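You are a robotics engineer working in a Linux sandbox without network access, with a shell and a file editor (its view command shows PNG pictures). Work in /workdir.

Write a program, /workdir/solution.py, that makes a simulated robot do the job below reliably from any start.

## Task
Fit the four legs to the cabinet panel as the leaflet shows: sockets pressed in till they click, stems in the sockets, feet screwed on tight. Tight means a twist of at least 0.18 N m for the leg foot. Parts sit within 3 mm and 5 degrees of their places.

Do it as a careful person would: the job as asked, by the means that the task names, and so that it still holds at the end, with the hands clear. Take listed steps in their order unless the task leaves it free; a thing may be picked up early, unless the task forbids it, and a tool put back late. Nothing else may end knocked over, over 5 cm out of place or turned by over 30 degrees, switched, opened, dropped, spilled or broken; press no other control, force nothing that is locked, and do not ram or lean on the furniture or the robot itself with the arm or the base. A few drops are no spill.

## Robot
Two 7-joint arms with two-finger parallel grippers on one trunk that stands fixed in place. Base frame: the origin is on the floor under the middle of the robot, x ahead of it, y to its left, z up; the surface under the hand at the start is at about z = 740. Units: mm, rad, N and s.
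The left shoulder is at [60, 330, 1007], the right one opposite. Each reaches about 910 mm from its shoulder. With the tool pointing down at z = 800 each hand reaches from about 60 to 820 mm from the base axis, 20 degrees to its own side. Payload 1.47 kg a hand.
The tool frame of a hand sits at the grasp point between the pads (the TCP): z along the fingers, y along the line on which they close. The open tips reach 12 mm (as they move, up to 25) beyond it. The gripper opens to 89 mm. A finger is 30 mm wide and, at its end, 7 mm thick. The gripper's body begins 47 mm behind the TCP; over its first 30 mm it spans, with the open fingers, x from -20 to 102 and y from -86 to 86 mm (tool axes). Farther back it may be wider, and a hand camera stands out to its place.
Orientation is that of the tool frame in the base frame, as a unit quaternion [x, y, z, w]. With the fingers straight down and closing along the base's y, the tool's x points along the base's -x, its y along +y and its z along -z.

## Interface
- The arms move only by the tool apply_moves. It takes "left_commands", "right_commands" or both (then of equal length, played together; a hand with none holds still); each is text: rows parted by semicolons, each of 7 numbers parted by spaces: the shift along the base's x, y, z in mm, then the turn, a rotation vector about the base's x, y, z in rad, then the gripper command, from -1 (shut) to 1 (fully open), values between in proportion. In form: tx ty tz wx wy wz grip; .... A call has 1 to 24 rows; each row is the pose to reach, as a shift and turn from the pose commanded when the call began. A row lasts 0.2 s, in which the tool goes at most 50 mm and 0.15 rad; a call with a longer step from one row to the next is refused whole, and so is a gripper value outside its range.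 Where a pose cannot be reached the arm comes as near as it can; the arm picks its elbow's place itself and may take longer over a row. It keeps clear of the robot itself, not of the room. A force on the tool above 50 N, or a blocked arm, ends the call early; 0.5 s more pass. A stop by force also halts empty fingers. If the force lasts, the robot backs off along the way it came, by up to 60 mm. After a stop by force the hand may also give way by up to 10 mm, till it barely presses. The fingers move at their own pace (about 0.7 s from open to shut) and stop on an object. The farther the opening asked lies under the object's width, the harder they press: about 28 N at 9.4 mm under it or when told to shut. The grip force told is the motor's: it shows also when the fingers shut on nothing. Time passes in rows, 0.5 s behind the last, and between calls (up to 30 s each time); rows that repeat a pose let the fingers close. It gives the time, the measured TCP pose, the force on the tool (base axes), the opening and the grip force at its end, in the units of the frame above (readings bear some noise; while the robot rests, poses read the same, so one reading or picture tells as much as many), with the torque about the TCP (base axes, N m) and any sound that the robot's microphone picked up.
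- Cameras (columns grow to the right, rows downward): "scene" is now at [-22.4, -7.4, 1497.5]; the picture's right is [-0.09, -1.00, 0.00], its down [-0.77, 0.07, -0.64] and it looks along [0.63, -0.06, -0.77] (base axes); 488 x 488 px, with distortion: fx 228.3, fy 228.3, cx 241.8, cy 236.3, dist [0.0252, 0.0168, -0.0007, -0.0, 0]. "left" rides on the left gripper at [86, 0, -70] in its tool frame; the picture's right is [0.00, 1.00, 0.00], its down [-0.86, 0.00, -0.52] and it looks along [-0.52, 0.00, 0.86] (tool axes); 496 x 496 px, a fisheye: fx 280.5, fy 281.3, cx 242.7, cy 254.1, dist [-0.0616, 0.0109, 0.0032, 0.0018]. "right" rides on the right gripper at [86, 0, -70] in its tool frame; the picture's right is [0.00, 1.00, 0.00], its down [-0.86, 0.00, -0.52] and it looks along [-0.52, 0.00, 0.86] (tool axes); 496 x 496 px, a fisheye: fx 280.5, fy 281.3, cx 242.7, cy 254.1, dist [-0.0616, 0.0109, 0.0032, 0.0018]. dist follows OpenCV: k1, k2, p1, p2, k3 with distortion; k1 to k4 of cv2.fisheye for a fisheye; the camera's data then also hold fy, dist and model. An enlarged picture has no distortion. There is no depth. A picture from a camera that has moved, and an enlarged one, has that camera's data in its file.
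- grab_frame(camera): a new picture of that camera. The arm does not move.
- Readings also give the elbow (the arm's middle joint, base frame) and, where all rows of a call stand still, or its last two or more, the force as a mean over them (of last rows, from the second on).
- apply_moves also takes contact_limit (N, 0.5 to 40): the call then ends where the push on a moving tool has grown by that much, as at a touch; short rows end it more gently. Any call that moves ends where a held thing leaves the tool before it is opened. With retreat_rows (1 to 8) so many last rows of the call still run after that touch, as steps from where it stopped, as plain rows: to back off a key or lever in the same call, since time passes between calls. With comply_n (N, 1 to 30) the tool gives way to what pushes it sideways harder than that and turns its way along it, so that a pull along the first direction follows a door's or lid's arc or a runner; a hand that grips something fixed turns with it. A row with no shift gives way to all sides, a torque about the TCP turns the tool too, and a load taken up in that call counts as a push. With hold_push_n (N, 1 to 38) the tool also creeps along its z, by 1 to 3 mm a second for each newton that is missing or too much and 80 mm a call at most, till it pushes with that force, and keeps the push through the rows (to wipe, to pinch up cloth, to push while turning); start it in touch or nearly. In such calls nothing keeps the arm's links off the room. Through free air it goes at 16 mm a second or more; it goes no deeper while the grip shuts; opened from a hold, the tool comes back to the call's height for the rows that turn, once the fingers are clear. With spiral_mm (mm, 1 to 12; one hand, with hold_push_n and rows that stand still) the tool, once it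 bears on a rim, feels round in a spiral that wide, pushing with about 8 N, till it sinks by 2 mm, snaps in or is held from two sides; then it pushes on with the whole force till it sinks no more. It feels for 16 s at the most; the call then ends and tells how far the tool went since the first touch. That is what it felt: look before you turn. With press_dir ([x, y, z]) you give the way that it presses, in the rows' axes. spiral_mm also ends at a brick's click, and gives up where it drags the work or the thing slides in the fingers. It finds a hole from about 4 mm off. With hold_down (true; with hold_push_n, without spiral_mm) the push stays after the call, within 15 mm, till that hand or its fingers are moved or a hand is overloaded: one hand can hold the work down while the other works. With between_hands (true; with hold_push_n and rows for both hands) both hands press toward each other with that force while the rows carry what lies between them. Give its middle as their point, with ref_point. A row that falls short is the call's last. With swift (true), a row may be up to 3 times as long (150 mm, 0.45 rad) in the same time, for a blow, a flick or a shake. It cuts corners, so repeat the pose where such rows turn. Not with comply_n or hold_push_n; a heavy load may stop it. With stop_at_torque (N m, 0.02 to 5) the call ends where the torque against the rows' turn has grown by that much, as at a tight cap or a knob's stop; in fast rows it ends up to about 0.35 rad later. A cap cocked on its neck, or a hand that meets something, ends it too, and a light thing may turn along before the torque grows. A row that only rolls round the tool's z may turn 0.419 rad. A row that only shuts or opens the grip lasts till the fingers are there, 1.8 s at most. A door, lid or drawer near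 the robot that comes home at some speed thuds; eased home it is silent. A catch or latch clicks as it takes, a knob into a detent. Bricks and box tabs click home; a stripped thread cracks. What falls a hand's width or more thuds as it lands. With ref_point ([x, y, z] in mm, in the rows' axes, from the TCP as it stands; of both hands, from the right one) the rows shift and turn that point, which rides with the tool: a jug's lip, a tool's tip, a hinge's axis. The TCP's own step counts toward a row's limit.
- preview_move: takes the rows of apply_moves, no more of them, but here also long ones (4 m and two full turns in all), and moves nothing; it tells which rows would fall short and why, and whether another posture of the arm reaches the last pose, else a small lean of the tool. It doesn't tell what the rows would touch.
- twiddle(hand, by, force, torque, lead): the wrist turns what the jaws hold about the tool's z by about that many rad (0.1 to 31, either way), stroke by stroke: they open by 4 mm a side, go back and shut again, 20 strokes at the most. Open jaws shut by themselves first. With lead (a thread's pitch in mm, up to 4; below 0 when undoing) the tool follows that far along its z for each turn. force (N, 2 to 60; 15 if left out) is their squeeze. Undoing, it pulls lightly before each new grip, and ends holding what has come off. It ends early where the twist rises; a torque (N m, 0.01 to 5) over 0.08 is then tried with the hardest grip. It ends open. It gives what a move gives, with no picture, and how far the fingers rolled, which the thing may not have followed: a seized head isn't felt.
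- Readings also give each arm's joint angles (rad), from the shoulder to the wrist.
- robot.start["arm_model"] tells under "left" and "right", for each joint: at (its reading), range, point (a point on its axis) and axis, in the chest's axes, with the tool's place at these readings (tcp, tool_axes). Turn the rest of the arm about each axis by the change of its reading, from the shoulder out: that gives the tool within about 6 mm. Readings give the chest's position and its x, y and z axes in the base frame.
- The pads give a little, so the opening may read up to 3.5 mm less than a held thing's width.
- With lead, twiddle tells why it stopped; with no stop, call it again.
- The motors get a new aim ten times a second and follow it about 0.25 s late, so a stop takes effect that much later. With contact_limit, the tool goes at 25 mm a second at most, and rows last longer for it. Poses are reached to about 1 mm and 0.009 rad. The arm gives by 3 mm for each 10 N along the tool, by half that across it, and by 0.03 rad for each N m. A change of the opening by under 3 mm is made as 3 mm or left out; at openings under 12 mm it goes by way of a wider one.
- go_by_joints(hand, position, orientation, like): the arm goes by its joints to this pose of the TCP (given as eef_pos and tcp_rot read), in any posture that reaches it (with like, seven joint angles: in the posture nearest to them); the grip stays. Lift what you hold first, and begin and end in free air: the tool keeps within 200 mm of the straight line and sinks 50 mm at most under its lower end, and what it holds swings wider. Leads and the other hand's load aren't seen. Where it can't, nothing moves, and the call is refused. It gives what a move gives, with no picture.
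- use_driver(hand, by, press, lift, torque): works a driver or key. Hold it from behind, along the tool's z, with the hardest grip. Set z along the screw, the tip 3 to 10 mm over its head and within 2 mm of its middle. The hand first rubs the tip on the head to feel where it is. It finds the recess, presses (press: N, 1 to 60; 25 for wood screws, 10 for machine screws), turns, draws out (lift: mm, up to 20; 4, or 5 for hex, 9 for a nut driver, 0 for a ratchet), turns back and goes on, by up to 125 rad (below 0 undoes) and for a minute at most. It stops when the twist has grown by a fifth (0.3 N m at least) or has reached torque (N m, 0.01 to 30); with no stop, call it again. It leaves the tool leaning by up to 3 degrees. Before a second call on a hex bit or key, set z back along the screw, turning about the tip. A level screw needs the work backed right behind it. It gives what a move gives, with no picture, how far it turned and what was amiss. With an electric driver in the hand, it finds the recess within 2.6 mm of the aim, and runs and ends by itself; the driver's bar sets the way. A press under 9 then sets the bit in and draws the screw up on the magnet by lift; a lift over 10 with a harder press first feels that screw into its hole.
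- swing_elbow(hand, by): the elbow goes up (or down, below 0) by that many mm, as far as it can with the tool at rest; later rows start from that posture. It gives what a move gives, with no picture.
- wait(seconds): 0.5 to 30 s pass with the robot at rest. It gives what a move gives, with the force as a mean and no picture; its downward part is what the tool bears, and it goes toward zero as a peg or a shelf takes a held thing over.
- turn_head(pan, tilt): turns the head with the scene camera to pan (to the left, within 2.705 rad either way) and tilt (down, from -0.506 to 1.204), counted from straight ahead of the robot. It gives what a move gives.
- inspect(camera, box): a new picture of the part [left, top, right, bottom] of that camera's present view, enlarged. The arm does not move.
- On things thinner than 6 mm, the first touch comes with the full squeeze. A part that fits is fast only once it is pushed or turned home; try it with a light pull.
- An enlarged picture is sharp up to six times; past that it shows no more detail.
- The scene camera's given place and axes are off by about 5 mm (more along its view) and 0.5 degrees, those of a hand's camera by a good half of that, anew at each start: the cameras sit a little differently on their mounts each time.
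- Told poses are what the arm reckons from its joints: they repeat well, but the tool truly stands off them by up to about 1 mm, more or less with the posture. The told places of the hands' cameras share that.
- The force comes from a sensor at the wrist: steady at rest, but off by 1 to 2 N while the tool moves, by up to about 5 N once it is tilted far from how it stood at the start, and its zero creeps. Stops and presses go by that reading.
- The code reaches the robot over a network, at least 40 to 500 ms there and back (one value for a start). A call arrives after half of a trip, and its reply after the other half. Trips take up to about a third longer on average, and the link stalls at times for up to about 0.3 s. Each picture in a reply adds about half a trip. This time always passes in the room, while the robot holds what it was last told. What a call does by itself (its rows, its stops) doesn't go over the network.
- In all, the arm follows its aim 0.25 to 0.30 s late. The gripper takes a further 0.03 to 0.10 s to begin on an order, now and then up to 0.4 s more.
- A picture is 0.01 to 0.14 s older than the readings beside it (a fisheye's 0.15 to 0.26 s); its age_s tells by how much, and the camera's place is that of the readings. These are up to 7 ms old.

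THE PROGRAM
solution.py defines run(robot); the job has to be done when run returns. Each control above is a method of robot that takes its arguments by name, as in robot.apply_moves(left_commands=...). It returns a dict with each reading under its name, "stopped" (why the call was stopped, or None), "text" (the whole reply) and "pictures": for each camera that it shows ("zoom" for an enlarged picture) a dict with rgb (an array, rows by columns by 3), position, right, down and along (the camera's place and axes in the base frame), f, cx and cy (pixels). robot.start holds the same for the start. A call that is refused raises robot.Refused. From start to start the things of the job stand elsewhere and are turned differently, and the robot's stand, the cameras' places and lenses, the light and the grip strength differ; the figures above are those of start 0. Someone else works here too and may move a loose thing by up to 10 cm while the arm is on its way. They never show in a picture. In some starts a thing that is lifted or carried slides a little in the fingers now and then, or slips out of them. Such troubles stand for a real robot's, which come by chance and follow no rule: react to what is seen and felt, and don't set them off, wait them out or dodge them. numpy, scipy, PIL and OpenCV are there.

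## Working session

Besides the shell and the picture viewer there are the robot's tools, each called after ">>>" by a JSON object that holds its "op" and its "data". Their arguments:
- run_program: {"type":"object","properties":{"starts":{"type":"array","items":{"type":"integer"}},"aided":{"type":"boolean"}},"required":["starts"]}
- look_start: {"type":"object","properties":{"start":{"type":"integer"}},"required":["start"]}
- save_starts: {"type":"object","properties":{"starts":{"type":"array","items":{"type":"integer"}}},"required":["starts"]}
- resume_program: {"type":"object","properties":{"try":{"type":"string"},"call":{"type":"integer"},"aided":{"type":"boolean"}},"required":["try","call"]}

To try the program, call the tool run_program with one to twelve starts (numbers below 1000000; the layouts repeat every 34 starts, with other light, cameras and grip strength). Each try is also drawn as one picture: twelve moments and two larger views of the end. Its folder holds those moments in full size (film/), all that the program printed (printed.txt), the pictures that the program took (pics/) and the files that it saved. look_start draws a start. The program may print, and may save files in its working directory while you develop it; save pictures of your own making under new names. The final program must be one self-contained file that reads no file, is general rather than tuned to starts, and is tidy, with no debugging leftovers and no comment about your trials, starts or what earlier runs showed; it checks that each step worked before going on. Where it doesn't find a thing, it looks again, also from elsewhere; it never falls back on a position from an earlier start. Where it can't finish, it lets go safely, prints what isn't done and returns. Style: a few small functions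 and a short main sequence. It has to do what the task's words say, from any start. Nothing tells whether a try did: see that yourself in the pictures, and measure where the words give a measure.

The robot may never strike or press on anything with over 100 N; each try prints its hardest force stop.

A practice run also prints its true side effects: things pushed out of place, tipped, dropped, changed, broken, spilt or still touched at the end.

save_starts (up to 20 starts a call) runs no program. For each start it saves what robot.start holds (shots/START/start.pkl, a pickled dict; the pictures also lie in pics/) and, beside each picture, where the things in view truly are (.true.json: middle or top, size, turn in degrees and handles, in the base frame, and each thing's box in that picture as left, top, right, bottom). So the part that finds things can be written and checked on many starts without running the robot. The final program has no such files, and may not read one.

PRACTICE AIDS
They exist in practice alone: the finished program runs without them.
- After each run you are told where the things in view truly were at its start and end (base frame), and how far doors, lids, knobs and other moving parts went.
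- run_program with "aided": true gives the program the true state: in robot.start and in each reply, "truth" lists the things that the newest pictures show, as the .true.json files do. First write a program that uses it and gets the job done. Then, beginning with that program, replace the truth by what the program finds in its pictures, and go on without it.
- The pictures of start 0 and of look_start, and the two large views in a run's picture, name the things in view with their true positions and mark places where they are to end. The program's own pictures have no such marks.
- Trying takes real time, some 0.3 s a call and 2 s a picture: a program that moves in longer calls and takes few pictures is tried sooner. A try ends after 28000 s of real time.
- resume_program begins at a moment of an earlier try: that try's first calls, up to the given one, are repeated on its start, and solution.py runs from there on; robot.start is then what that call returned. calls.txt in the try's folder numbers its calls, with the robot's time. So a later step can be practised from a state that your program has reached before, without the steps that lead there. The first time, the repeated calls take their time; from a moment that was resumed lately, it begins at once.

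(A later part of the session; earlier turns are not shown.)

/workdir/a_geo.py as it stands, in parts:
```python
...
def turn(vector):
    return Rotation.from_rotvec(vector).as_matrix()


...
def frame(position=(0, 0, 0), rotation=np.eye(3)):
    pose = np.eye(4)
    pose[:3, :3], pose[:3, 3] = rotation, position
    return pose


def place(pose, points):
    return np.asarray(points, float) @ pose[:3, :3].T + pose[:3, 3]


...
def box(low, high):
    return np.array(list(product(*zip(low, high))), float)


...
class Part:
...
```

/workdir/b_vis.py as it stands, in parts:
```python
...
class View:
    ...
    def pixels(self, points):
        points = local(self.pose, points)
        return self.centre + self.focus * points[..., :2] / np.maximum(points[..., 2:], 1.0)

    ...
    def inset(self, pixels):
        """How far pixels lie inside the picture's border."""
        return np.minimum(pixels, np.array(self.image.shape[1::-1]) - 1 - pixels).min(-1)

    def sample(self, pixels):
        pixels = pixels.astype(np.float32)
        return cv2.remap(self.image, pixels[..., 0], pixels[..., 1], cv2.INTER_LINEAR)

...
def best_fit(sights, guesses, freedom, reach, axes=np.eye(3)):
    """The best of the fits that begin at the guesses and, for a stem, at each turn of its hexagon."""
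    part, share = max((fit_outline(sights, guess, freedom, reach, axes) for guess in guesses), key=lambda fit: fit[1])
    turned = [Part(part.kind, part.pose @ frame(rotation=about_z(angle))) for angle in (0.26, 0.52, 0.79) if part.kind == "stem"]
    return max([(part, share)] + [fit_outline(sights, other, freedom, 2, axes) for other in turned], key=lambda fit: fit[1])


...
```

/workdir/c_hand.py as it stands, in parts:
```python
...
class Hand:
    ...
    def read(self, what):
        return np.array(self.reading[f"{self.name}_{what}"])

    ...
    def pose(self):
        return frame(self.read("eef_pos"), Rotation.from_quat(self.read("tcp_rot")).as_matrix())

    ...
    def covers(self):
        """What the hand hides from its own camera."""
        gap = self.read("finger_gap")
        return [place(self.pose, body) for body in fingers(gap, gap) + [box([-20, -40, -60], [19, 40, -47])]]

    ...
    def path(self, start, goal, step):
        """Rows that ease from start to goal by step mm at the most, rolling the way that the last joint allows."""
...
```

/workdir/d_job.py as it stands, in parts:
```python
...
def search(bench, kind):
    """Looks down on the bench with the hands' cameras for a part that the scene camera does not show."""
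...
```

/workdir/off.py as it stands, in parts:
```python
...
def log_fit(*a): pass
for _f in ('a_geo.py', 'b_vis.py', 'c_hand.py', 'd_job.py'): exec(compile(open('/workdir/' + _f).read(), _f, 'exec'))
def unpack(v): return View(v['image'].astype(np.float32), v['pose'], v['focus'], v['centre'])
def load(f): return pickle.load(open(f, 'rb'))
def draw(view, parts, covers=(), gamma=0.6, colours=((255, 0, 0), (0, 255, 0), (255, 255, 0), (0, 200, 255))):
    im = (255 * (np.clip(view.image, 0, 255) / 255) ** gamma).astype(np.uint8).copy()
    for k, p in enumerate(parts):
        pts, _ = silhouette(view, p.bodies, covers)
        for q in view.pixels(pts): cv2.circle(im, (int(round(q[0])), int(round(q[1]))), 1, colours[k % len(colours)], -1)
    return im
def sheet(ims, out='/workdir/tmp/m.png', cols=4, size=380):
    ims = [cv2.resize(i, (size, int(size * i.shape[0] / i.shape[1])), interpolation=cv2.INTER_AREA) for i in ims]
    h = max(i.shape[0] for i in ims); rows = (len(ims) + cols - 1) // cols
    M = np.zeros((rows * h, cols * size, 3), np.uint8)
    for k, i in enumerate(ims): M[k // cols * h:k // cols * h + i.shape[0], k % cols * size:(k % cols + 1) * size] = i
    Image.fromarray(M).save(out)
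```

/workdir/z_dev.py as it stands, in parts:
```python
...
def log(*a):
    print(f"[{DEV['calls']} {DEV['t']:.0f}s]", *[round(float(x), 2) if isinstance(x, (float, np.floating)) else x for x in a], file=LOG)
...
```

```bash
cd /workdir && grep -B6 -A8 "held 26 " runs/020_start10/log.txt | cut -c1-220; echo; grep -B6 -A8 "held 35 " runs/020_start9/log.txt | cut -c1-220; echo;  grep -B6 -A12 "held 52 " runs/020_start11/log.txt | cut -c1-220; echo; grep -B6 -A12 "held 55 " runs/020_start5/log.txt | cut -c1-220
cat > tmp/v1.py <<'E'
import sys; sys.path.insert(0,'/workdir')
from off import *
ims=[]
for r,n in (('10',26),('9',35),('11',52),('5',55),('5',16),('9',24),('9',12),('5',41)):
    f=glob.glob(f'/workdir/runs/020_start{r}/d{n:03d}_*')[0]; d=load(f)
    v,c=d['sights'][0]; v=unpack(v)
    ps=[Part(d['kind'],d['seen'])]
    g=glob.glob(f'/workdir/runs/020_start{r}/d{n+1:03d}_slid*')
    if g: ps.append(Part(d['kind'],load(g[0])['seen']))
    ims.append(draw(v,ps,c))
sheet(ims,size=480)
E
python3 tmp/v1.py
```

```text
[169 302s]    home? 24 stem [539.8 110.4 825.8] moved [-0.2 -0.3  0.8] tilt 0.0 share 0.93 err [-0.2  0.4  0.8] true tilt 0
[169 302s] MOVE right stem [ 775.5 -208.9  790. ] relay
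[172 308s]    loose 25 stem [ 774.4 -208.   790. ] moved [-1.1  0.9 -0. ] tilt 0.0 share 1.00 err [ 0.4  1.  -0. ] true tilt 0
[172 308s]    grip lean 9 slope -0 pitch 9 roll -0.1 gap 34/56 slack 36 bite 18
[174 313s]   . play 6 {'contact_limit': 8} r [774.1, -208.2, 805.7] ypr [-164.4    8.6   -0.1] roll -0.11 F [0.1, -0.5, 0.3] M [0.07, 0.02, 0.02] gap 56.0 0.0 
[176 314s]   . gripped r [773.4, -208.7, 807.3] ypr [-164.3    8.7    0.5] roll -0.11 F [-0.4, 0.2, 2.1] M [-0.02, 0.0, 0.01] gap 34.0 28.2 
[179 320s]    held 26 stem [634.9 -28.6 804.4] moved [-0.3  1.1 -0.1] tilt 0.8 share 0.22 err [-8.1 -1.6 14.4] true tilt 0
[179 320s]    slid? 27 stem [641.5 -26.8 796. ] moved [ 6.2  2.9 -8.5] tilt 3.6 share 0.65 err [-1.5  0.2  6. ] true tilt 0
[181 323s]   . play 20 {'contact_limit': 2.5} r [635.6, -29.5, 822.7] ypr [-149.9    5.1    0.1] roll -0.00 F [0.3, -0.2, 1.5] M [0.02, -0.02, 0.0] gap 33.2 27.8 ['stopped in row 2 (right hand): the force on the tool cha
[181 323s]   . set down r [635.6, -29.5, 822.7] ypr [-149.9    5.1    0.1] roll -0.00 F [0.3, -0.2, 1.5] M [0.02, -0.02, 0.0] gap 33.2 27.8 ['stopped in row 2 (right hand): the force on the tool changed by as much as was
[183 326s] MOVE left stem [641.2 -26.5 790. ] fit
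[189 337s]    loose 28 stem [639.1 -28.9 790. ] moved [-2.1 -2.4 -0. ] tilt 0.0 share 1.00 err [-0.9 -0.9 -0. ] true tilt 0
[189 337s]    grip lean 0 slope 0 pitch 0 roll 0.0 gap 34/56 slack 42 bite 19
[191 342s]   . play 6 {'contact_limit': 8} l [639.0, -28.7, 805.2] ypr [147.4   0.2   0.3] roll 0.01 F [-0.6, -0.3, -0.7] M [0.03, -0.1, 0.01] gap 56.0 0.0 
[193 343s]   . gripped l [638.8, -28.7, 805.1] ypr [146.5  -0.1  -0.1] roll 0.02 F [-0.9, 0.1, -0.4] M [0.0, -0.14, 0.01] gap 33.6 28.0 

[202 368s]    home? 33 stem [539.8 -40.1 825.8] moved [-0.4 -0.1  0.8] tilt 0.0 share 0.91 err [-0.2 -0.1  0.8] true tilt 0
[202 368s] MOVE right stem [ 685.5 -381.4  790. ] relay
[205 374s]    loose 34 stem [ 684.4 -381.3  790. ] moved [-1.   0.1  0. ] tilt 0.0 share 1.00 err [-0.6 -0.3  0. ] true tilt 0
[205 374s]    grip lean 0 slope -0 pitch -0 roll 0.1 gap 34/56 slack 96 bite 18
[207 379s]   . play 6 {'contact_limit': 8} r [684.4, -382.1, 807.1] ypr [168.1  -0.   -0.2] roll 0.04 F [0.0, 0.7, 0.1] M [-0.11, -0.02, 0.0] gap 55.9 0.1 
[209 381s]   . gripped r [684.3, -381.0, 806.1] ypr [168.1  -0.   -0.2] roll 0.04 F [0.2, 1.0, 0.2] M [-0.14, 0.01, 0.0] gap 33.5 27.9 
[213 391s]    held 35 stem [615.3  41.9 834.7] moved [-0.2  1.7  0.7] tilt 0.4 share 0.26 err [-6.7 -2.1 11.7] true tilt 0
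[213 391s]    slid? 36 stem [623.7  44.8 826.2] moved [ 8.3  4.6 -7.8] tilt 7.7 share 0.81 err [1.7 0.8 3.2] true tilt 0
[215 394s]   . play 20 {'contact_limit': 2.5} r [613.1, 39.1, 847.6] ypr [-150.1    7.6    0.1] roll 0.09 F [0.2, 1.0, -0.2] M [-0.14, -0.01, -0.01] gap 33.2 27.4 ['stopped in row 3 (right hand): the force on the tool ch
[215 394s]   . set down r [613.1, 39.1, 847.6] ypr [-150.1    7.6    0.1] roll 0.09 F [0.2, 1.0, -0.2] M [-0.14, -0.01, -0.01] gap 33.2 27.4 ['stopped in row 3 (right hand): the force on the tool changed by as much as wa
[217 397s] MOVE left stem [624.3  44.8 820. ] fit
[223 408s]    loose 37 stem [628.5  48.2 820. ] moved [ 4.2  3.4 -0. ] tilt 0.0 share 0.96 err [-0.5  0.2 -0. ] true tilt 0
[223 408s]    grip lean 0 slope -0 pitch 0 roll -0.0 gap 34/56 slack 85 bite 19
[225 412s]   . play 6 {'contact_limit': 8} l [627.9, 48.2, 835.0] ypr [154.6  -0.1  -0.2] roll -0.04 F [0.4, 0.6, -0.5] M [-0.11, 0.06, 0.01] gap 55.6 0.1 
[227 415s]   . gripped l [629.4, 48.5, 835.8] ypr [154.6   0.2   0.3] roll -0.03 F [0.0, 0.8, -0.6] M [-0.12, 0.03, 0.01] gap 34.0 27.9 

[284 530s] SURVEY 50 loose 4 all 12  | truly astray: 
[284 530s] MOVE left foot [ 417.6 -187.2  755. ] fit
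[288 539s]    loose 51 foot [ 417.3 -185.8  755. ] moved [-0.2  1.4  0. ] tilt 0.0 share 0.81 err [0.3 0.2 0. ] true tilt 0
[288 539s]    grip lean 0 slope 0 pitch 0 roll 0.1 gap 52/74 slack 97 bite 18
[290 544s]   . play 6 {'contact_limit': 8} l [417.2, -185.9, 768.7] ypr [121.8  -0.1   0.2] roll 0.05 F [0.2, -0.3, 0.4] M [0.03, 0.01, 0.02] gap 73.9 0.1 
[292 547s]   . gripped l [417.1, -185.6, 767.6] ypr [121.8   0.1  -0.3] roll 0.05 F [0.3, -0.5, 0.3] M [0.06, 0.04, 0.02] gap 50.9 28.1 
[296 558s]    held 52 foot [692.3 139.3 938. ] moved [ 2.4 -0.3 -1.4] tilt 0.3 share 0.51 err [2.3 0.3 4. ] true tilt 0
[296 558s]    slid? 53 foot [690.4 139.8 935. ] moved [ 0.5  0.2 -4.5] tilt 0.8 share 0.95 err [0.4 0.8 1. ] true tilt 0
[296 558s]    seat 54 stem [689.7 140.6 825. ] moved [-0.6 -0.1 -0. ] tilt 0.0 share 1.00 err [-0.3  0.6 -0. ] true tilt 0
[298 561s]   . play 3 {'contact_limit': 8} l [688.8, 140.9, 909.4] ypr [163.3   0.    0. ] roll 0.08 F [0.1, -0.3, 0.2] M [0.03, 0.01, 0.02] gap 50.9 28.1 
[299 562s]   . lined up l [688.6, 140.7, 910.6] ypr [163.3   0.    0. ] roll 0.08 F [0.2, -0.4, 0.1] M [0.04, 0.02, 0.02] gap 50.9 28.1 
[300 564s]   . play 8 {'hold_push_n': 5, 'comply_n': 1.5} l [689.3, 140.8, 905.0] ypr [163.3   0.    0.1] roll 0.08 F [0.6, -0.4, 3.5] M [0.08, -0.08, 0.02] gap 50.9 27.6 
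[301 567s]   . play 11 {'hold_push_n': 4, 'stop_at_torque': 0.11} l [689.4, 140.9, 903.9] ypr [19.1 -0.4 -0.4] roll 2.43 F [1.5, -0.2, 3.5] M [0.09, -0.08, 0.04] gap 50.9 27.6 
[302 569s]   . play 4 {'hold_push_n': 1, 'comply_n': 1.5} l [689.2, 140.9, 903.9] ypr [19.3 -0.5 -0.4] roll 2.43 F [2.8, -0.7, 0.9] M [0.08, -0.23, 0.05] gap 50.9 27.9 
[306 582s]   . play 22 {'hold_push_n': 4, 'stop_at_torque': 0.11} l [688.7, 140.2, 901.5] ypr [27.2 -0.4 -0.1] roll 2.26 F [-0.9, -1.0, 2.6] M [0.06, 0.12, 0.02] gap 51.5 27.8 
[307 584s]   . play 4 {'hold_push_n': 1, 'comply_n': 1.5} l [688.6, 140.8, 901.3] ypr [27.5 -0.4 -0.3] roll 2.26 F [-0.3, -2.5, 1.0] M [-0.07, 0.0, 0.05] gap 51.5 28.2 
[311 597s]   . play 22 {'hold_push_n': 4, 'stop_at_torque': 0.11} l [688.8, 140.2, 899.3] ypr [25.5 -0.1  0.2] roll 2.27 F [-0.8, -0.8, 3.8] M [0.11, 0.1, 0.05] gap 51.5 27.8 
[312 598s]   . play 4 {'hold_push_n': 1, 'comply_n': 1.5} l [688.4, 140.8, 899.6] ypr [26.  -0.2  0.1] roll 2.27 F [-0.1, -1.8, 0.8] M [-0.03, -0.01, 0.03] gap 51.5 27.7 
[316 610s]   . play 22 {'hold_push_n': 4, 'stop_at_torque': 0.11} l [688.5, 140.7, 898.1] ypr [23.9 -0.4  0.3] roll 2.28 F [0.0, -2.0, 3.7] M [0.06, 0.04, 0.05] gap 51.5 27.4 

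[372 694s]    home? 53 foot [540.2 290.1 875.9] moved [ 0.2 -0.4  0.9] tilt 0.0 share 0.99 err [0.2 0.1 0.9] true tilt 0
[372 694s] MOVE left foot [432.3 -37.9 755. ] fit
[375 702s]    loose 54 foot [432.5 -37.7 755. ] moved [0.2 0.2 0. ] tilt 0.0 share 0.85 err [0.5 0.3 0. ] true tilt 0
[375 702s]    grip lean 0 slope 0 pitch 0 roll -0.3 gap 52/74 slack 201 bite 18
[377 707s]   . play 6 {'contact_limit': 8} l [432.4, -37.8, 768.1] ypr [151.    0.3  -0.1] roll -0.43 F [-0.1, -0.4, -0.2] M [0.03, -0.03, -0.01] gap 74.2 0.0 
[379 710s]   . gripped l [432.8, -37.9, 768.3] ypr [151.   -0.4  -0. ] roll -0.42 F [-0.2, 0.2, 2.5] M [0.01, 0.05, -0.03] gap 51.1 27.4 
[383 719s]    held 55 foot [691.3  10.8 939.9] moved [0.3 0.4 0.4] tilt 5.1 share 1.00 err [0.3 0.8 0.9] true tilt 5
[383 719s]    seat 56 stem [690.5  11.  825. ] moved [-0.2  0.6  0. ] tilt 0.0 share 1.00 err [0.5 1.  0. ] true tilt 0
[385 722s]   . play 3 {'contact_limit': 8} l [689.8, 10.9, 905.3] ypr [153.3  -0.1  -0.2] roll -0.05 F [0.1, -0.4, -0.3] M [0.04, 0.0, -0.03] gap 51.1 28.1 
[386 722s]   . lined up l [690.7, 10.3, 906.6] ypr [153.4  -0.2   0.1] roll -0.04 F [-0.2, -0.6, 0.4] M [0.07, -0.02, -0.03] gap 51.1 27.9 
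[387 724s]   . play 8 {'hold_push_n': 5, 'comply_n': 1.5} l [690.5, 10.0, 900.9] ypr [153.4  -0.4  -0. ] roll -0.05 F [-0.4, -0.2, 4.2] M [-0.02, -0.01, -0.04] gap 51.1 28.5 
[388 729s]   . play 12 {'hold_push_n': 4, 'stop_at_torque': 0.11} l [690.4, 9.9, 899.5] ypr [1.3 0.1 0.2] roll 2.54 F [-0.4, -0.1, 3.7] M [0.08, -0.06, 0.0] gap 51.1 27.5 
[389 730s]   . play 4 {'hold_push_n': 1, 'comply_n': 1.5} l [690.3, 9.6, 899.6] ypr [1.6 0.1 0.3] roll 2.54 F [0.9, 0.2, -1.5] M [0.07, -0.19, -0.01] gap 51.1 27.8 
[393 742s]   . play 23 {'hold_push_n': 4, 'stop_at_torque': 0.11} l [690.8, 9.5, 898.0] ypr [6.5 0.1 0.1] roll 2.46 F [-0.1, -0.1, 2.4] M [-0.06, -0.05, 0.01] gap 51.5 28.1 
[394 743s]   . play 4 {'hold_push_n': 1, 'comply_n': 1.5} l [690.9, 9.7, 898.0] ypr [6.7 0.2 0. ] roll 2.46 F [-0.1, -1.0, -0.1] M [-0.03, -0.03, -0.01] gap 51.5 28.2 
[398 757s]   . play 23 {'hold_push_n': 4, 'stop_at_torque': 0.11} l [690.2, 10.1, 896.5] ypr [ 7.   0.  -0.2] roll 2.44 F [-0.1, 0.3, 4.1] M [-0.11, 0.01, 0.01] gap 50.8 27.2 
[399 758s]   . play 4 {'hold_push_n': 1, 'comply_n': 1.5} l [690.2, 9.9, 896.6] ypr [ 6.9  0.  -0.1] roll 2.45 F [0.0, -0.6, -0.2] M [0.02, -0.05, -0.02] gap 50.8 28.2 
[403 770s]   . play 22 {'hold_push_n': 4, 'stop_at_torque': 0.11} l [689.8, 10.4, 894.5] ypr [ 8.   0.  -0.3] roll 2.42 F [0.8, -0.2, 3.4] M [0.09, 0.07, 0.01] gap 51.5 28.2 
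[404 772s]   . play 4 {'hold_push_n': 1, 'comply_n': 1.5} l [689.7, 10.3, 894.5] ypr [ 8.1 -0.1 -0.4] roll 2.42 F [0.3, -0.2, 0.6] M [0.05, -0.03, -0.03] gap 51.5 28.2 
```

View /workdir/tmp/m.png

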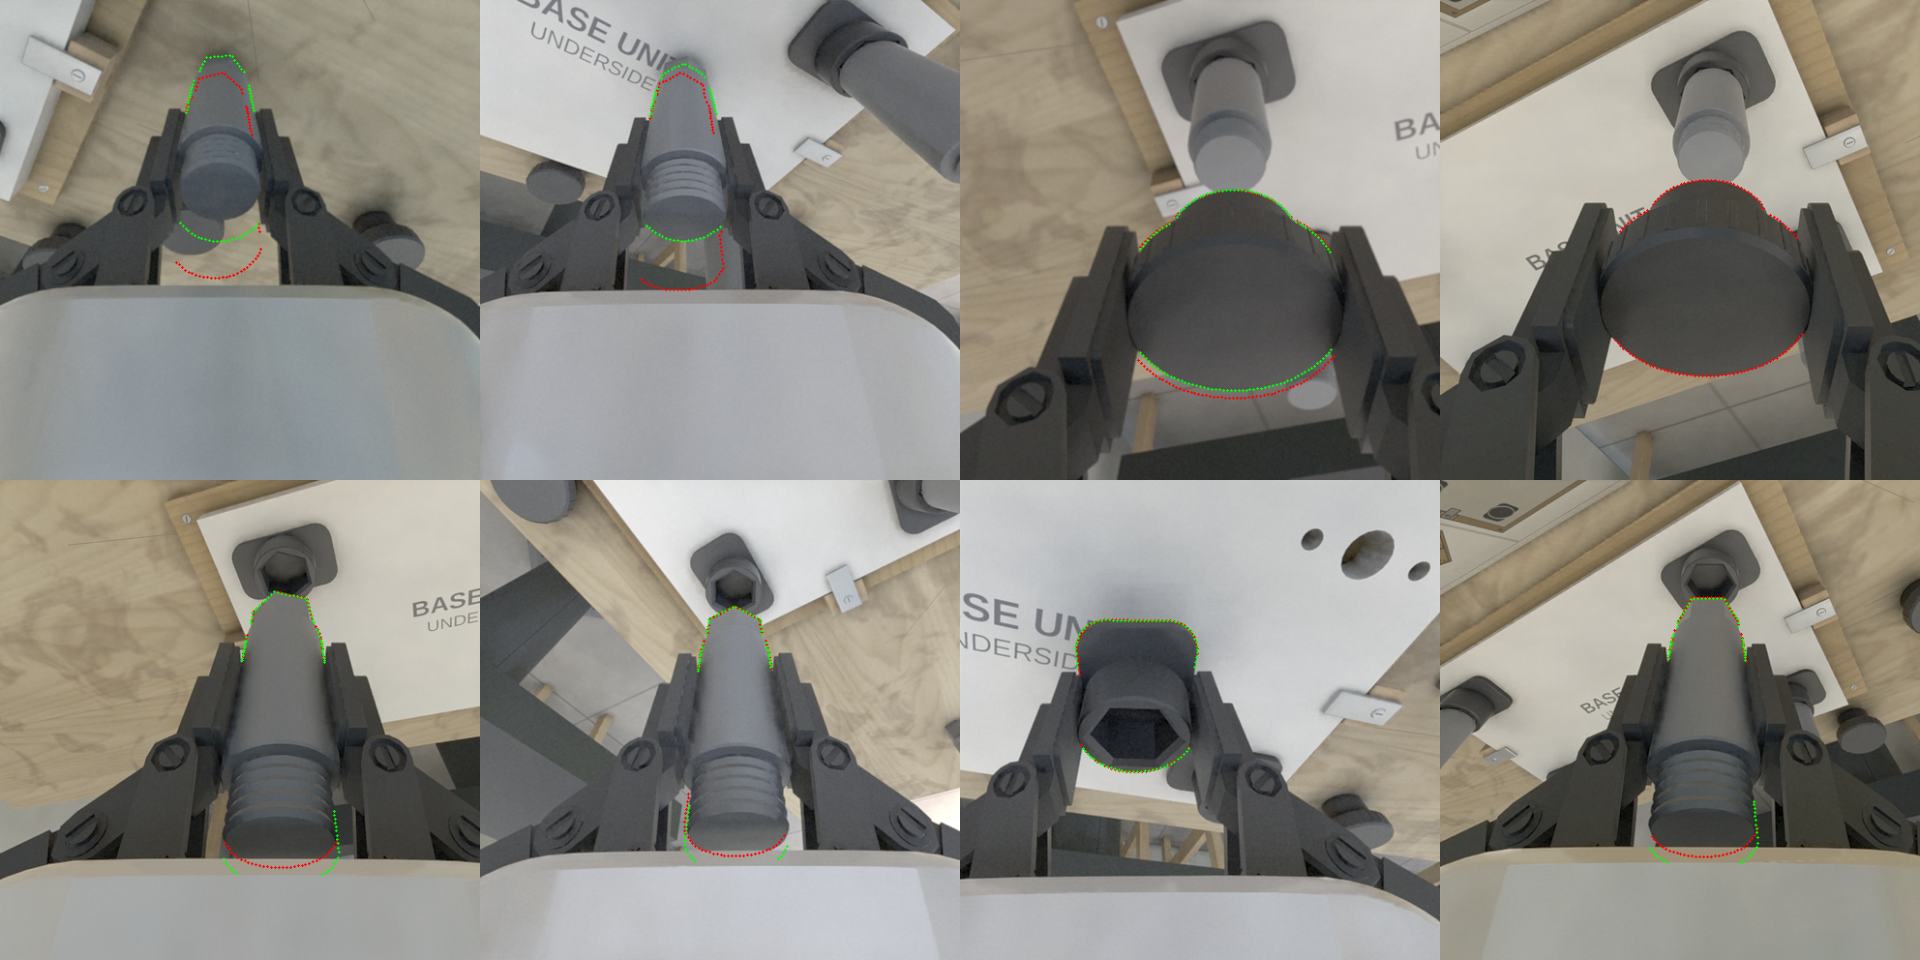

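```bash
cd /workdir && cat > tmp/v2.py <<'E'
import sys; sys.path.insert(0,'/workdir')
from off import *
# where is the palm's edge: angle of the ray in the tool frame
for r in ('1','5','9','10','11','16'):
    out=[]
    for f in sorted(glob.glob(f'/workdir/runs/020_start{r}/d*_held_*'))[::2]:
        d=load(f); v,c=d['sights'][0]; v=unpack(v)
        palm=c[-1]  # box corners
        o=palm[0]; ex=(palm[4]-o)/39; ey=(palm[2]-o)/80; ez=(palm[1]-o)/13
        T=frame(o+ex*20+ey*40+ez*60,np.c_[ex,ey,ez])
        zs=np.arange(-55,-35,0.1)
        pts=place(T,[[[19,y,z] for z in zs] for y in (-12,-8,8,12)])
        px=v.pixels(pts)
        if v.inset(px).min()<0: 
            ok=(v.inset(px).min(0)>1)
        else: ok=np.ones(len(zs),bool)
        col=v.sample(px).mean(2).mean(0)
        g=np.abs(np.gradient(col))*ok
        out.append(round(zs[g.argmax()],1))
    print(r,out)
E
python3 tmp/v2.py
```

```text
1 [np.float64(-38.4), np.float64(-39.7), np.float64(-37.4), np.float64(-45.4), np.float64(-45.5), np.float64(-45.5), np.float64(-36.5), np.float64(-42.8)]
5 [np.float64(-38.7), np.float64(-39.4), np.float64(-44.6), np.float64(-44.4), np.float64(-44.9), np.float64(-45.2), np.float64(-55.0), np.float64(-38.1)]
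9 [np.float64(-38.1), np.float64(-35.8), np.float64(-38.1), np.float64(-47.6), np.float64(-47.6), np.float64(-44.2), np.float64(-44.4), np.float64(-44.6), np.float64(-44.4), np.float64(-44.2), np.float64(-46.4), np.float64(-35.1), np.float64(-35.3)]
10 [np.float64(-36.2), np.float64(-36.2), np.float64(-44.6), np.float64(-44.8), np.float64(-44.7), np.float64(-35.8), np.float64(-35.5)]
11 [np.float64(-35.5), np.float64(-38.6), np.float64(-45.1), np.float64(-45.0), np.float64(-45.1), np.float64(-44.6), np.float64(-45.2), np.float64(-36.4), np.float64(-35.7)]
16 [np.float64(-37.1), np.float64(-36.0), np.float64(-36.8), np.float64(-43.7), np.float64(-43.8), np.float64(-44.3), np.float64(-44.0), np.float64(-36.2), np.float64(-45.9)]
```

```bash
cd /workdir && python3 - <<'E'
import re
s=open('c_hand.py').read()
s=s.replace("[box([-20, -40, -60], [19, 40, -47])]","[box([-20, -40, -60], [19, 40, -42.5])]")
open('c_hand.py','w').write(s)
E
cat > tmp/v3.py <<'E'
import sys; sys.path.insert(0,'/workdir')
from off import *
from multiprocessing import Pool
def one(f):
    d=load(f); v,c=d['sights'][0]; v=unpack(v)
    palm=c[-1]
    o=palm[0]; ex=(palm[4]-o)/39; ey=(palm[2]-o)/80; ez=(palm[1]-o)/13
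    T=frame(o+ex*20+ey*40+ez*60,np.c_[ex,ey,ez])
    c=c[:-1]+[place(T,box([-20, -40, -60], [19, 40, -42.5]))]
    held=Part(d['kind'],d['before']); L=np.linalg.inv(T)@held.pose
    sights=[(v,c)]; axes=T[:3,:3]
    t0=time.process_time()
    seen,share=best_fit(sights,[held],[2,2,2,0,0,0.1],3,axes)
    t1=time.process_time()
    slid=[Part(held.kind,T@frame([x,0,z],turn([0,tilt,0]))@L) for x,z,tilt in product((-8,0,8),(-3,5,13,21),(-0.15,0,0.15))]
    lo,better=best_fit(sights,slid,[6,2,6,0,0.15,0.1],5,axes)
    t2=time.process_time()
    ts=[t for t in d['truth'] if held.kind in t['name'] and 'leaflet' not in t['name']]
    t=min(ts,key=lambda t:np.linalg.norm(held.middle-t['centre']))
    tl=lambda p:np.degrees(np.arccos(min(p.pose[2,2],1)))
    return f"{f[19:]:34s} true slide {(t['centre']-held.middle)@axes} tilt {t['tilt']} | tight {share:.2f} {(seen.middle-t['centre'])@axes} {tl(seen):.0f} | loose {better:.2f} {(lo.middle-t['centre'])@axes} {tl(lo):.0f}  {t1-t0:.1f} {t2-t1:.1f}s"
fs=sorted(glob.glob('/workdir/runs/020_start*/d*_held_stem*'))[::2]+['/workdir/runs/020_start10/d026_held_stem.pkl','/workdir/runs/020_start9/d035_held_stem.pkl','/workdir/runs/020_start11/d052_held_foot.pkl']+sorted(glob.glob('/workdir/runs/020_start*/d*_held_[fs]o*'))[::5]
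with Pool(6) as p: print('\n'.join(p.map(one,fs)))
E
nproc; OMP_NUM_THREADS=1 python3 tmp/v3.py
```

```text
2
tart1/d018_held_stem.pkl           true slide [0.6 1.  1.7] tilt 0 | tight 0.98 [ 0.2 -0.8 -0.2] 0 | loose 1.00 [-0.1 -0.8 -0.1] 0  0.1 1.1s
tart1/d027_held_stem.pkl           true slide [0.1 0.6 0.2] tilt 0 | tight 0.95 [ 0.3  0.5 -0.6] 1 | loose 0.95 [ 0.5  0.5 -0.7] 1  0.1 1.0s
tart1/d034_held_stem.pkl           true slide [0.9 0.2 0.2] tilt 1 | tight 1.00 [-0.1  0.8 -0.3] 1 | loose 1.00 [ 3.2  0.8 -2.8] 3  0.1 0.9s
tart10/d016_held_stem.pkl          true slide [ 0.5 -0.5 -0.1] tilt 1 | tight 0.92 [-1.   0.8  0.5] 1 | loose 0.94 [-2.1  0.8 -0.7] 2  0.1 1.2s
tart10/d026_held_stem.pkl          true slide [ 5.8  1.6 15.5] tilt 0 | tight 0.17 [ -5.7  -2.7 -15.5] 1 | loose 1.00 [-0.4 -1.  -0.2] 0  0.1 1.0s
tart10/d034_held_stem.pkl          true slide [1.1 0.3 0.1] tilt 0 | tight 1.00 [-0.7  0.1 -0.1] 0 | loose 1.00 [-1.2  0.1  0.3] 0  0.1 0.9s
tart11/d016_held_stem.pkl          true slide [ 1.5 -1.1  0.2] tilt 1 | tight 0.98 [-2.2  1.6 -0.1] 1 | loose 0.98 [-2.5  1.5  0. ] 1  0.1 1.1s
tart11/d023_held_stem.pkl          true slide [ 2.3 -1.4 -5.8] tilt 3 | tight 0.89 [-2.3  1.8  5.5] 0 | loose 0.98 [-2.3  1.6  0.3] 4  0.1 1.0s
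tart11/d032_held_stem.pkl          true slide [ 0.3 -1.1  0.4] tilt 0 | tight 0.88 [-0.8  2.   0.1] 0 | loose 1.00 [-2.   2.   0.4] 2  0.1 1.1s
tart11/d039_held_stem.pkl          true slide [ 0.9 -0.7  0.7] tilt 1 | tight 0.90 [-0.6 -0.9 -0.9] 0 | loose 0.92 [-2.6 -0.7  0. ] 2  0.1 1.0s
tart11/d046_held_stem.pkl          true slide [-0.  -1.3 -0.2] tilt 0 | tight 0.93 [-0.6  1.8  0. ] 0 | loose 0.97 [-0.1  1.8 -0.3] 1  0.1 1.1s
tart16/d023_held_stem.pkl          true slide [ 0.2 -0.5 -0.1] tilt 0 | tight 0.94 [ 0.4 -0.4 -0.2] 0 | loose 0.96 [ 0.9 -0.4 -0.3] 1  0.1 1.1s
tart16/d031_held_stem.pkl          true slide [ 0.4  1.7 -0.1] tilt 0 | tight 0.98 [-0.1 -1.4 -0.4] 0 | loose 0.98 [-0.1 -1.4 -0.5] 0  0.1 1.0s
tart16/d038_held_stem.pkl          true slide [-0.3 -0.   0.3] tilt 0 | tight 0.98 [ 0.3 -0.2  0.1] 0 | loose 1.00 [ 0.  -0.2 -0.2] 0  0.1 1.1s
tart16/d044_held_stem.pkl          true slide [-0.   0.5 -0. ] tilt 0 | tight 0.96 [ 0.4 -0.3 -0.1] 0 | loose 0.98 [ 0.6 -0.3 -0.2] 0  0.1 1.0s
tart5/d018_held_stem.pkl           true slide [1.  0.5 2.4] tilt 3 | tight 0.86 [-0.9 -0.8 -1.6] 0 | loose 0.98 [-0.1 -0.8  0.4] 2  0.1 1.1s
tart5/d027_held_stem.pkl           true slide [ 0.2 -0.4 -0.2] tilt 0 | tight 1.00 [ 0.1 -0.6  0.1] 0 | loose 1.00 [-0.1 -0.6  0.1] 0  0.1 1.0s
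tart5/d034_held_stem.pkl           true slide [-0.1  0.8 -0.2] tilt 0 | tight 0.97 [ 0.1 -0.7  0.3] 0 | loose 1.00 [ 0.1 -0.6  0.3] 0  0.1 1.2s
tart5/d041_held_stem.pkl           true slide [-0.7 -0.1  0.3] tilt 2 | tight 0.95 [ 0.3 -0.5  0.4] 1 | loose 0.98 [ 0.6 -0.4 -0.7] 2  0.1 1.0s
tart9/d024_held_stem.pkl           true slide [ 0.5  0.8 -0.4] tilt 0 | tight 0.84 [-0.9 -0.3  1.1] 0 | loose 0.98 [-2.  -0.2  1.2] 1  0.1 1.1s
tart9/d030_held_stem.pkl           true slide [ 0.3  0.2 -0.6] tilt 0 | tight 0.98 [-0.6  0.2  0.7] 0 | loose 0.98 [-1.5  0.3  0.8] 1  0.1 1.0s
tart9/d038_held_stem.pkl           true slide [ 1.1 -1.2  0.3] tilt 0 | tight 0.98 [-0.4  0.1 -0.3] 0 | loose 1.00 [-0.1  0.1 -0.3] 1  0.1 1.2s
tart9/d045_held_stem.pkl           true slide [ 0.2 -0.4  0.2] tilt 0 | tight 0.98 [-0.1  0.3 -0.7] 0 | loose 1.00 [-0.3  0.3 -0.7] 0  0.1 1.1s
tart9/d051_held_stem.pkl           true slide [ 0.1  0.4 -0.8] tilt 1 | tight 0.95 [-0.  -0.2 -0.1] 1 | loose 1.00 [-0.  -0.2 -0.5] 1  0.1 1.3s
tart9/d056_held_stem.pkl           true slide [-0.   0.1 -0.2] tilt 0 | tight 0.98 [ 0.1 -0.3 -0. ] 0 | loose 1.00 [ 0.2 -0.3 -0.1] 0  0.1 1.2s
tart9/d062_held_stem.pkl           true slide [0.  0.2 0.2] tilt 1 | tight 0.98 [ 0.1 -0.5 -0.1] 1 | loose 0.98 [ 0.2 -0.5 -0.1] 1  0.1 1.2s
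tart9/d068_held_stem.pkl           true slide [ 0.6  0.5 -0.1] tilt 1 | tight 0.98 [-0.2 -0.5 -0.1] 1 | loose 1.00 [ 0.  -0.5 -0.5] 1  0.1 1.2s
tart10/d026_held_stem.pkl          true slide [ 5.8  1.6 15.5] tilt 0 | tight 0.17 [ -5.7  -2.7 -15.5] 1 | loose 1.00 [-0.4 -1.  -0.2] 0  0.1 1.1s
tart9/d035_held_stem.pkl           true slide [ 7.5 -0.1 11. ] tilt 0 | tight 0.17 [ -6.7  -1.5 -10.4] 0 | loose 0.95 [-0.2  0.1  0.3] 1  0.1 1.1s
tart11/d052_held_foot.pkl          true slide [0.3 0.6 5.5] tilt 0 | tight 0.51 [ 2.1 -1.  -4. ] 0 | loose 0.95 [ 0.1 -0.9 -1. ] 1  0.0 1.2s
tart1/d003_held_socket.pkl         true slide [ 1.1 -0.1 -0.5] tilt 0 | tight 1.00 [-0.2  1.3  0.3] 0 | loose 1.00 [-0.3  1.3  0.4] 1  0.1 1.8s
tart1/d041_held_foot.pkl           true slide [0.8 0.6 0.1] tilt 0 | tight 0.96 [ 0.2  0.5 -0.7] 0 | loose 0.97 [ 0.3  0.5 -0.8] 1  0.0 1.2s
tart10/d003_held_socket.pkl        true slide [ 0.  -0.9 -0.3] tilt 1 | tight 1.00 [-0.1  0.2  0.5] 1 | loose 1.00 [-0.3  0.2  0.6] 0  0.1 1.8s
tart10/d046_held_foot.pkl          true slide [-0.5  0.7 -0.3] tilt 1 | tight 0.98 [ 0.5  0.1 -0.2] 0 | loose 0.98 [ 0.6  0.1 -0.5] 1  0.0 1.2s
tart11/d009_held_socket.pkl        true slide [-0.3  0.2 -0.3] tilt 0 | tight 1.00 [-0.2 -0.2  0.3] 0 | loose 1.00 [-0.4 -0.2  0.4] 1  0.0 1.8s
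tart11/d065_held_foot.pkl          true slide [ 0.2 -1.1 -0.3] tilt 1 | tight 0.99 [-0.2  1.5  0.3] 1 | loose 0.99 [-0.1  1.5  0.1] 0  0.0 1.1s
tart16/d014_held_socket.pkl        true slide [-0.   0.7 -0.2] tilt 0 | tight 1.00 [-0.1 -0.8  0.2] 0 | loose 1.00 [-0.2 -0.7  0.3] 0  0.1 1.7s
tart16/d064_held_foot.pkl          true slide [ 0.8  1.2 -0.8] tilt 1 | tight 0.96 [ 0.  -1.5 -0.2] 1 | loose 0.98 [ 0.2 -1.5 -0.5] 0  0.0 0.9s
tart5/d047_held_foot.pkl           true slide [-0.1  0.1  0. ] tilt 0 | tight 0.99 [ 0.3 -0.3 -0.6] 0 | loose 1.00 [ 0.4 -0.3 -0.9] 1  0.0 1.2s
tart9/d006_held_socket.pkl         true slide [ 0.5 -0.7 -0.3] tilt 1 | tight 1.00 [-0.1  0.4 -0.2] 1 | loose 1.00 [-0.3  0.4 -0.1] 1  0.0 1.5s
tart9/d078_held_foot.pkl           true slide [ 1.1 -0.  -0.2] tilt 0 | tight 1.00 [ 0.2 -0.1 -0.3] 0 | loose 0.99 [ 0.2 -0.1 -0.4] 1  0.0 1.1s
```

```bash
cd /workdir && python3 - <<'E'
import glob,re
for f in sorted(glob.glob('runs/020_*/log.txt')):
    L=open(f).read().split('\n'); kind=None
    for i,l in enumerate(L):
        m=re.search(r'MOVE \w+ (\w+)',l)
        if m: kind=m[1]
        if 'lined up' in l:
            z=lambda l: float(re.search(r' [lr] \[[^,]*, [^,]*, ([^\]]*)\]',l)[1])
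            seq=[]
            for k in L[i+1:i+6]:
                if 'play' in k and 'hold_push' in k: seq.append((re.search(r"hold_push_n': (\d+)",k)[1]+('s' if 'spiral' in k else '')+('T' if 'torque' in k else ''), round(z(l)-z(k),1), 'X' if 'stopped' in k else ''))
            print(f[9:17],kind,' '.join(f'{a}:{b}{c}' for a,b,c in seq))
E
```

```text
start1/l socket 10:7.9 38:15.4 1:15.3
start1/l socket 10:6.7 38:13.4 1:13.3
start1/l socket 10:6.4 38:16.0 1:16.0
start1/l socket 10:6.1 38:15.8 1:15.5
start1/l stem 8:22.1 1:21.6
start1/l stem 8:22.2 1:22.1
start1/l stem 8:22.5 1:22.6
start1/l stem 8:22.7 1:22.4
start1/l foot 5:5.2 4T:6.1 1:6.0 4T:8.0 1:8.1
start1/l foot 5:4.4 4T:5.8 1:5.7 4T:8.2 1:8.2
start1/l foot 5:5.3 4T:6.5 1:6.5 4T:9.7 1:9.8
start1/l foot 5:5.7 4T:6.6 1:6.6 4T:9.5 1:9.5
start10/ socket 10:8.3 38:15.3 1:15.2
start10/ socket 10:6.5 38:15.2 1:14.9
start10/ socket 10:8.0 38:14.5 1:14.4
start10/ socket 10:6.1 38:14.8 1:14.6
start10/ stem 8:22.9 1:22.9
start10/ stem 8:22.8 1:22.7
start10/ stem 8:22.8 1:22.8
start10/ stem 8:23.2 1:23.1
start10/ foot 5:5.5 4T:6.7 1:6.7 4T:10.4 1:10.3
start10/ foot 5:5.2 4T:6.4 1:6.4 4T:9.5 1:9.5
start10/ foot 5:5.1 4T:6.3 1:6.3 4T:9.4 1:9.4
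start10/ foot 5:5.4 4T:6.6 1:6.6 4T:8.3 1:8.3
start11/ socket 10:5.9 38:14.2 1:14.2
start11/ socket 10:6.5 38:15.0 1:15.0
start11/ socket 10:7.4 38:15.0 1:15.0
start11/ socket 10:6.7 38:15.0 1:14.9
start11/ stem 8:23.4 1:23.3
start11/ stem 8:23.2 1:23.1
start11/ stem 8:22.8 1:22.1
start11/ stem 8:23.5 1:23.4
start11/ foot 5:5.6 4T:6.7 1:6.7 4T:9.1 1:9.3
start11/ foot 5:5.3 4T:6.5 1:6.5 4T:9.6 1:9.6
start11/ foot 5:5.3 4T:6.4 1:6.3 4T:9.5 1:9.5
start11/ foot 5:6.4 4T:7.1 1:7.2 4T:9.9 1:9.9
start16/ socket 10:6.0 38:13.2X 1:13.0
start16/ socket 10:7.5 38:14.8 1:14.8
start16/ socket 10:5.7 38:14.1 1:13.9
start16/ socket 10:7.1 38:13.9 1:13.6
start16/ stem 8:22.3 1:22.4
start16/ stem 8:22.7 1:22.6
start16/ stem 8:22.8 1:22.8
start16/ stem 8:23.3 1:23.3
start16/ foot 5:6.3 4T:7.3 1:7.3 4T:9.5 1:9.4
start16/ foot 5:5.7 4T:6.8 1:6.8 4T:9.6 1:9.6
start16/ foot 5:4.8 4T:6.0 1:5.9 4T:9.7 1:9.7
start16/ foot 5:4.6 4T:5.5 1:5.5 4T:8.1 1:8.0
start5/l socket 10:6.8 38:13.9 1:13.7
start5/l socket 10:6.5 38:15.7 1:15.4
start5/l socket 10:6.2 38:14.6X 1:14.4
start5/l socket 10:7.3 38:14.7 1:14.3
start5/l stem 8:23.1 1:23.0
start5/l stem 8:22.5 1:22.6
start5/l stem 8:22.0 1:22.0
start5/l stem 8:22.0 1:22.0
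start5/l foot 5:5.7 4T:7.1 1:7.1 4T:10.3 1:10.3
start5/l foot 5:5.0 4T:6.2 1:6.1 4T:8.2 1:8.2
start5/l foot 5:5.7 4T:7.1 1:7.0 4T:8.6 1:8.6
start5/l foot 5:4.4 4T:5.8 1:5.7 4T:8.1 1:8.1
start9/l socket 10:8.8 38:16.0 1:16.0
start9/l socket 10:7.1 38:13.9 1:13.8
start9/l socket 10:6.4 38:15.0 1:15.0
start9/l socket 10:8.0 38:15.6X 1:15.4
start9/l stem 8:20.9 1:20.9
start9/l stem 8:22.4 1:22.4
start9/l stem 8:23.2 1:23.1
start9/l stem 8:23.4 1:23.8
start9/l foot 5:5.4 4T:6.1 1:6.1 4T:8.5 1:8.5
start9/l foot 5:4.7 4T:5.9 1:6.1 4T:8.4 1:8.5
start9/l foot 5:5.2 4T:6.4 1:6.3 4T:9.1 1:9.1
start9/l foot 5:5.6 4T:6.7 1:6.6 4T:9.8 1:9.8
```

```bash
cd /workdir && grep -B3 -A5 "hold_push_n': 38.*stopped" runs/020_start16/log.txt | cut -c1-330; grep -h "hold_push_n': 38" runs/020_*/log.txt | sed -E 's/.* (F \[[^]]*\]).*gap [0-9.]+ [0-9.]+(.*)/\1 \2/' | cut -c1-200
```

```text
[51 114s]   . play 3 {'contact_limit': 8} r [690.3, -188.7, 813.9] ypr [179.9  -0.1   0. ] roll 0.19 F [-0.2, 0.0, -0.5] M [0.0, -0.04, 0.0] gap 38.4 27.8 
[52 116s]   . lined up r [689.5, -188.2, 813.6] ypr [-179.7    0.2    0.1] roll 0.19 F [-0.4, -0.3, -1.1] M [0.03, -0.06, 0.0] gap 38.4 27.1 
[53 119s]   . play 10 {'hold_push_n': 10, 'comply_n': 1.5} r [689.9, -188.3, 807.6] ypr [-179.7    0.2   -0.1] roll 0.18 F [-2.2, -0.6, 9.8] M [0.0, 0.07, 0.0] gap 38.4 28.2 
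[54 120s]   . play 15 {'hold_push_n': 38, 'comply_n': 1.5} r [689.9, -188.5, 800.4] ypr [-179.8    0.5    0. ] roll 0.19 F [2.0, 0.2, -0.8] M [0.05, 0.0, -0.06] gap 38.4 27.7 ['heard: snap', 'stopped in row 5 (right hand): the force on the tool passed its limit at 50 N (the readings are from after the stop)']
[55 124s]   . play 12 {'hold_push_n': 1, 'comply_n': 1.5} r [689.7, -188.6, 800.6] ypr [-179.7    0.7   -0.2] roll 0.18 F [0.0, 1.2, 0.5] M [-0.46, 0.27, -0.31] gap 38.4 28.5 
[55 124s]    proud 0.08
[59 129s]    home? 4 socket [ 690.1 -188.6  777.5] moved [ 0.2 -0.1 -0. ] tilt 0.0 share 1.00 err [ 0.1  1.4 -0.5] true tilt 0
[59 129s] MOVE left socket [567.1 300.7 757.5] fit
[65 142s]    loose 5 socket [568.5 299.9 757.5] moved [ 1.4 -0.8  0. ] tilt 0.0 share 0.97 err [-0.5 -1.1  0.5] true tilt 0
F [-1.7, 0.4, 38.9]  ['heard: snap']
F [-1.0, 0.1, 37.7]  ['heard: snap']
F [-1.3, 0.7, 37.5]  ['heard: snap']
F [0.3, 0.4, 37.1]  ['heard: snap']
F [0.7, 0.1, 35.5]  ['heard: snap']
F [1.7, 0.5, 35.3]  ['heard: snap']
F [-1.1, -0.2, 37.5]  ['heard: snap']
F [-0.8, -0.1, 39.2]  ['heard: snap']
F [-0.7, -0.2, 37.8]  ['heard: snap']
F [2.2, -0.6, 36.1]  ['heard: snap']
F [0.0, 0.2, 37.4]  ['heard: snap']
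F [0.3, 0.7, 36.6]  ['heard: snap']
F [2.0, 0.2, -0.8]  ['heard: snap', 'stopped in row 5 (right hand): the force on the tool passed its limit at 50 N (the readings are from after the stop)']
F [-0.5, -0.6, 37.3]  ['heard: snap']
F [1.0, -0.9, 36.6]  ['heard: snap']
F [-1.1, 0.2, 37.7]  ['heard: snap']
F [1.5, 0.0, 37.0]  ['heard: snap']
F [0.5, -0.9, 36.8]  ['heard: snap']
F [-1.3, 0.1, 2.5]  ['heard: snap', 'stopped in row 15 (left hand): the arm was blocked']
F [1.1, -1.8, 35.3]  ['heard: snap']
F [-0.1, -0.1, 38.3]  ['heard: snap']
F [-0.9, 0.0, 37.7]  ['heard: snap']
F [0.9, -0.2, 36.7]  ['heard: snap']
F [-2.1, -0.3, 1.5]  ['heard: snap', 'stopped in row 15 (right hand): the arm was blocked']
```

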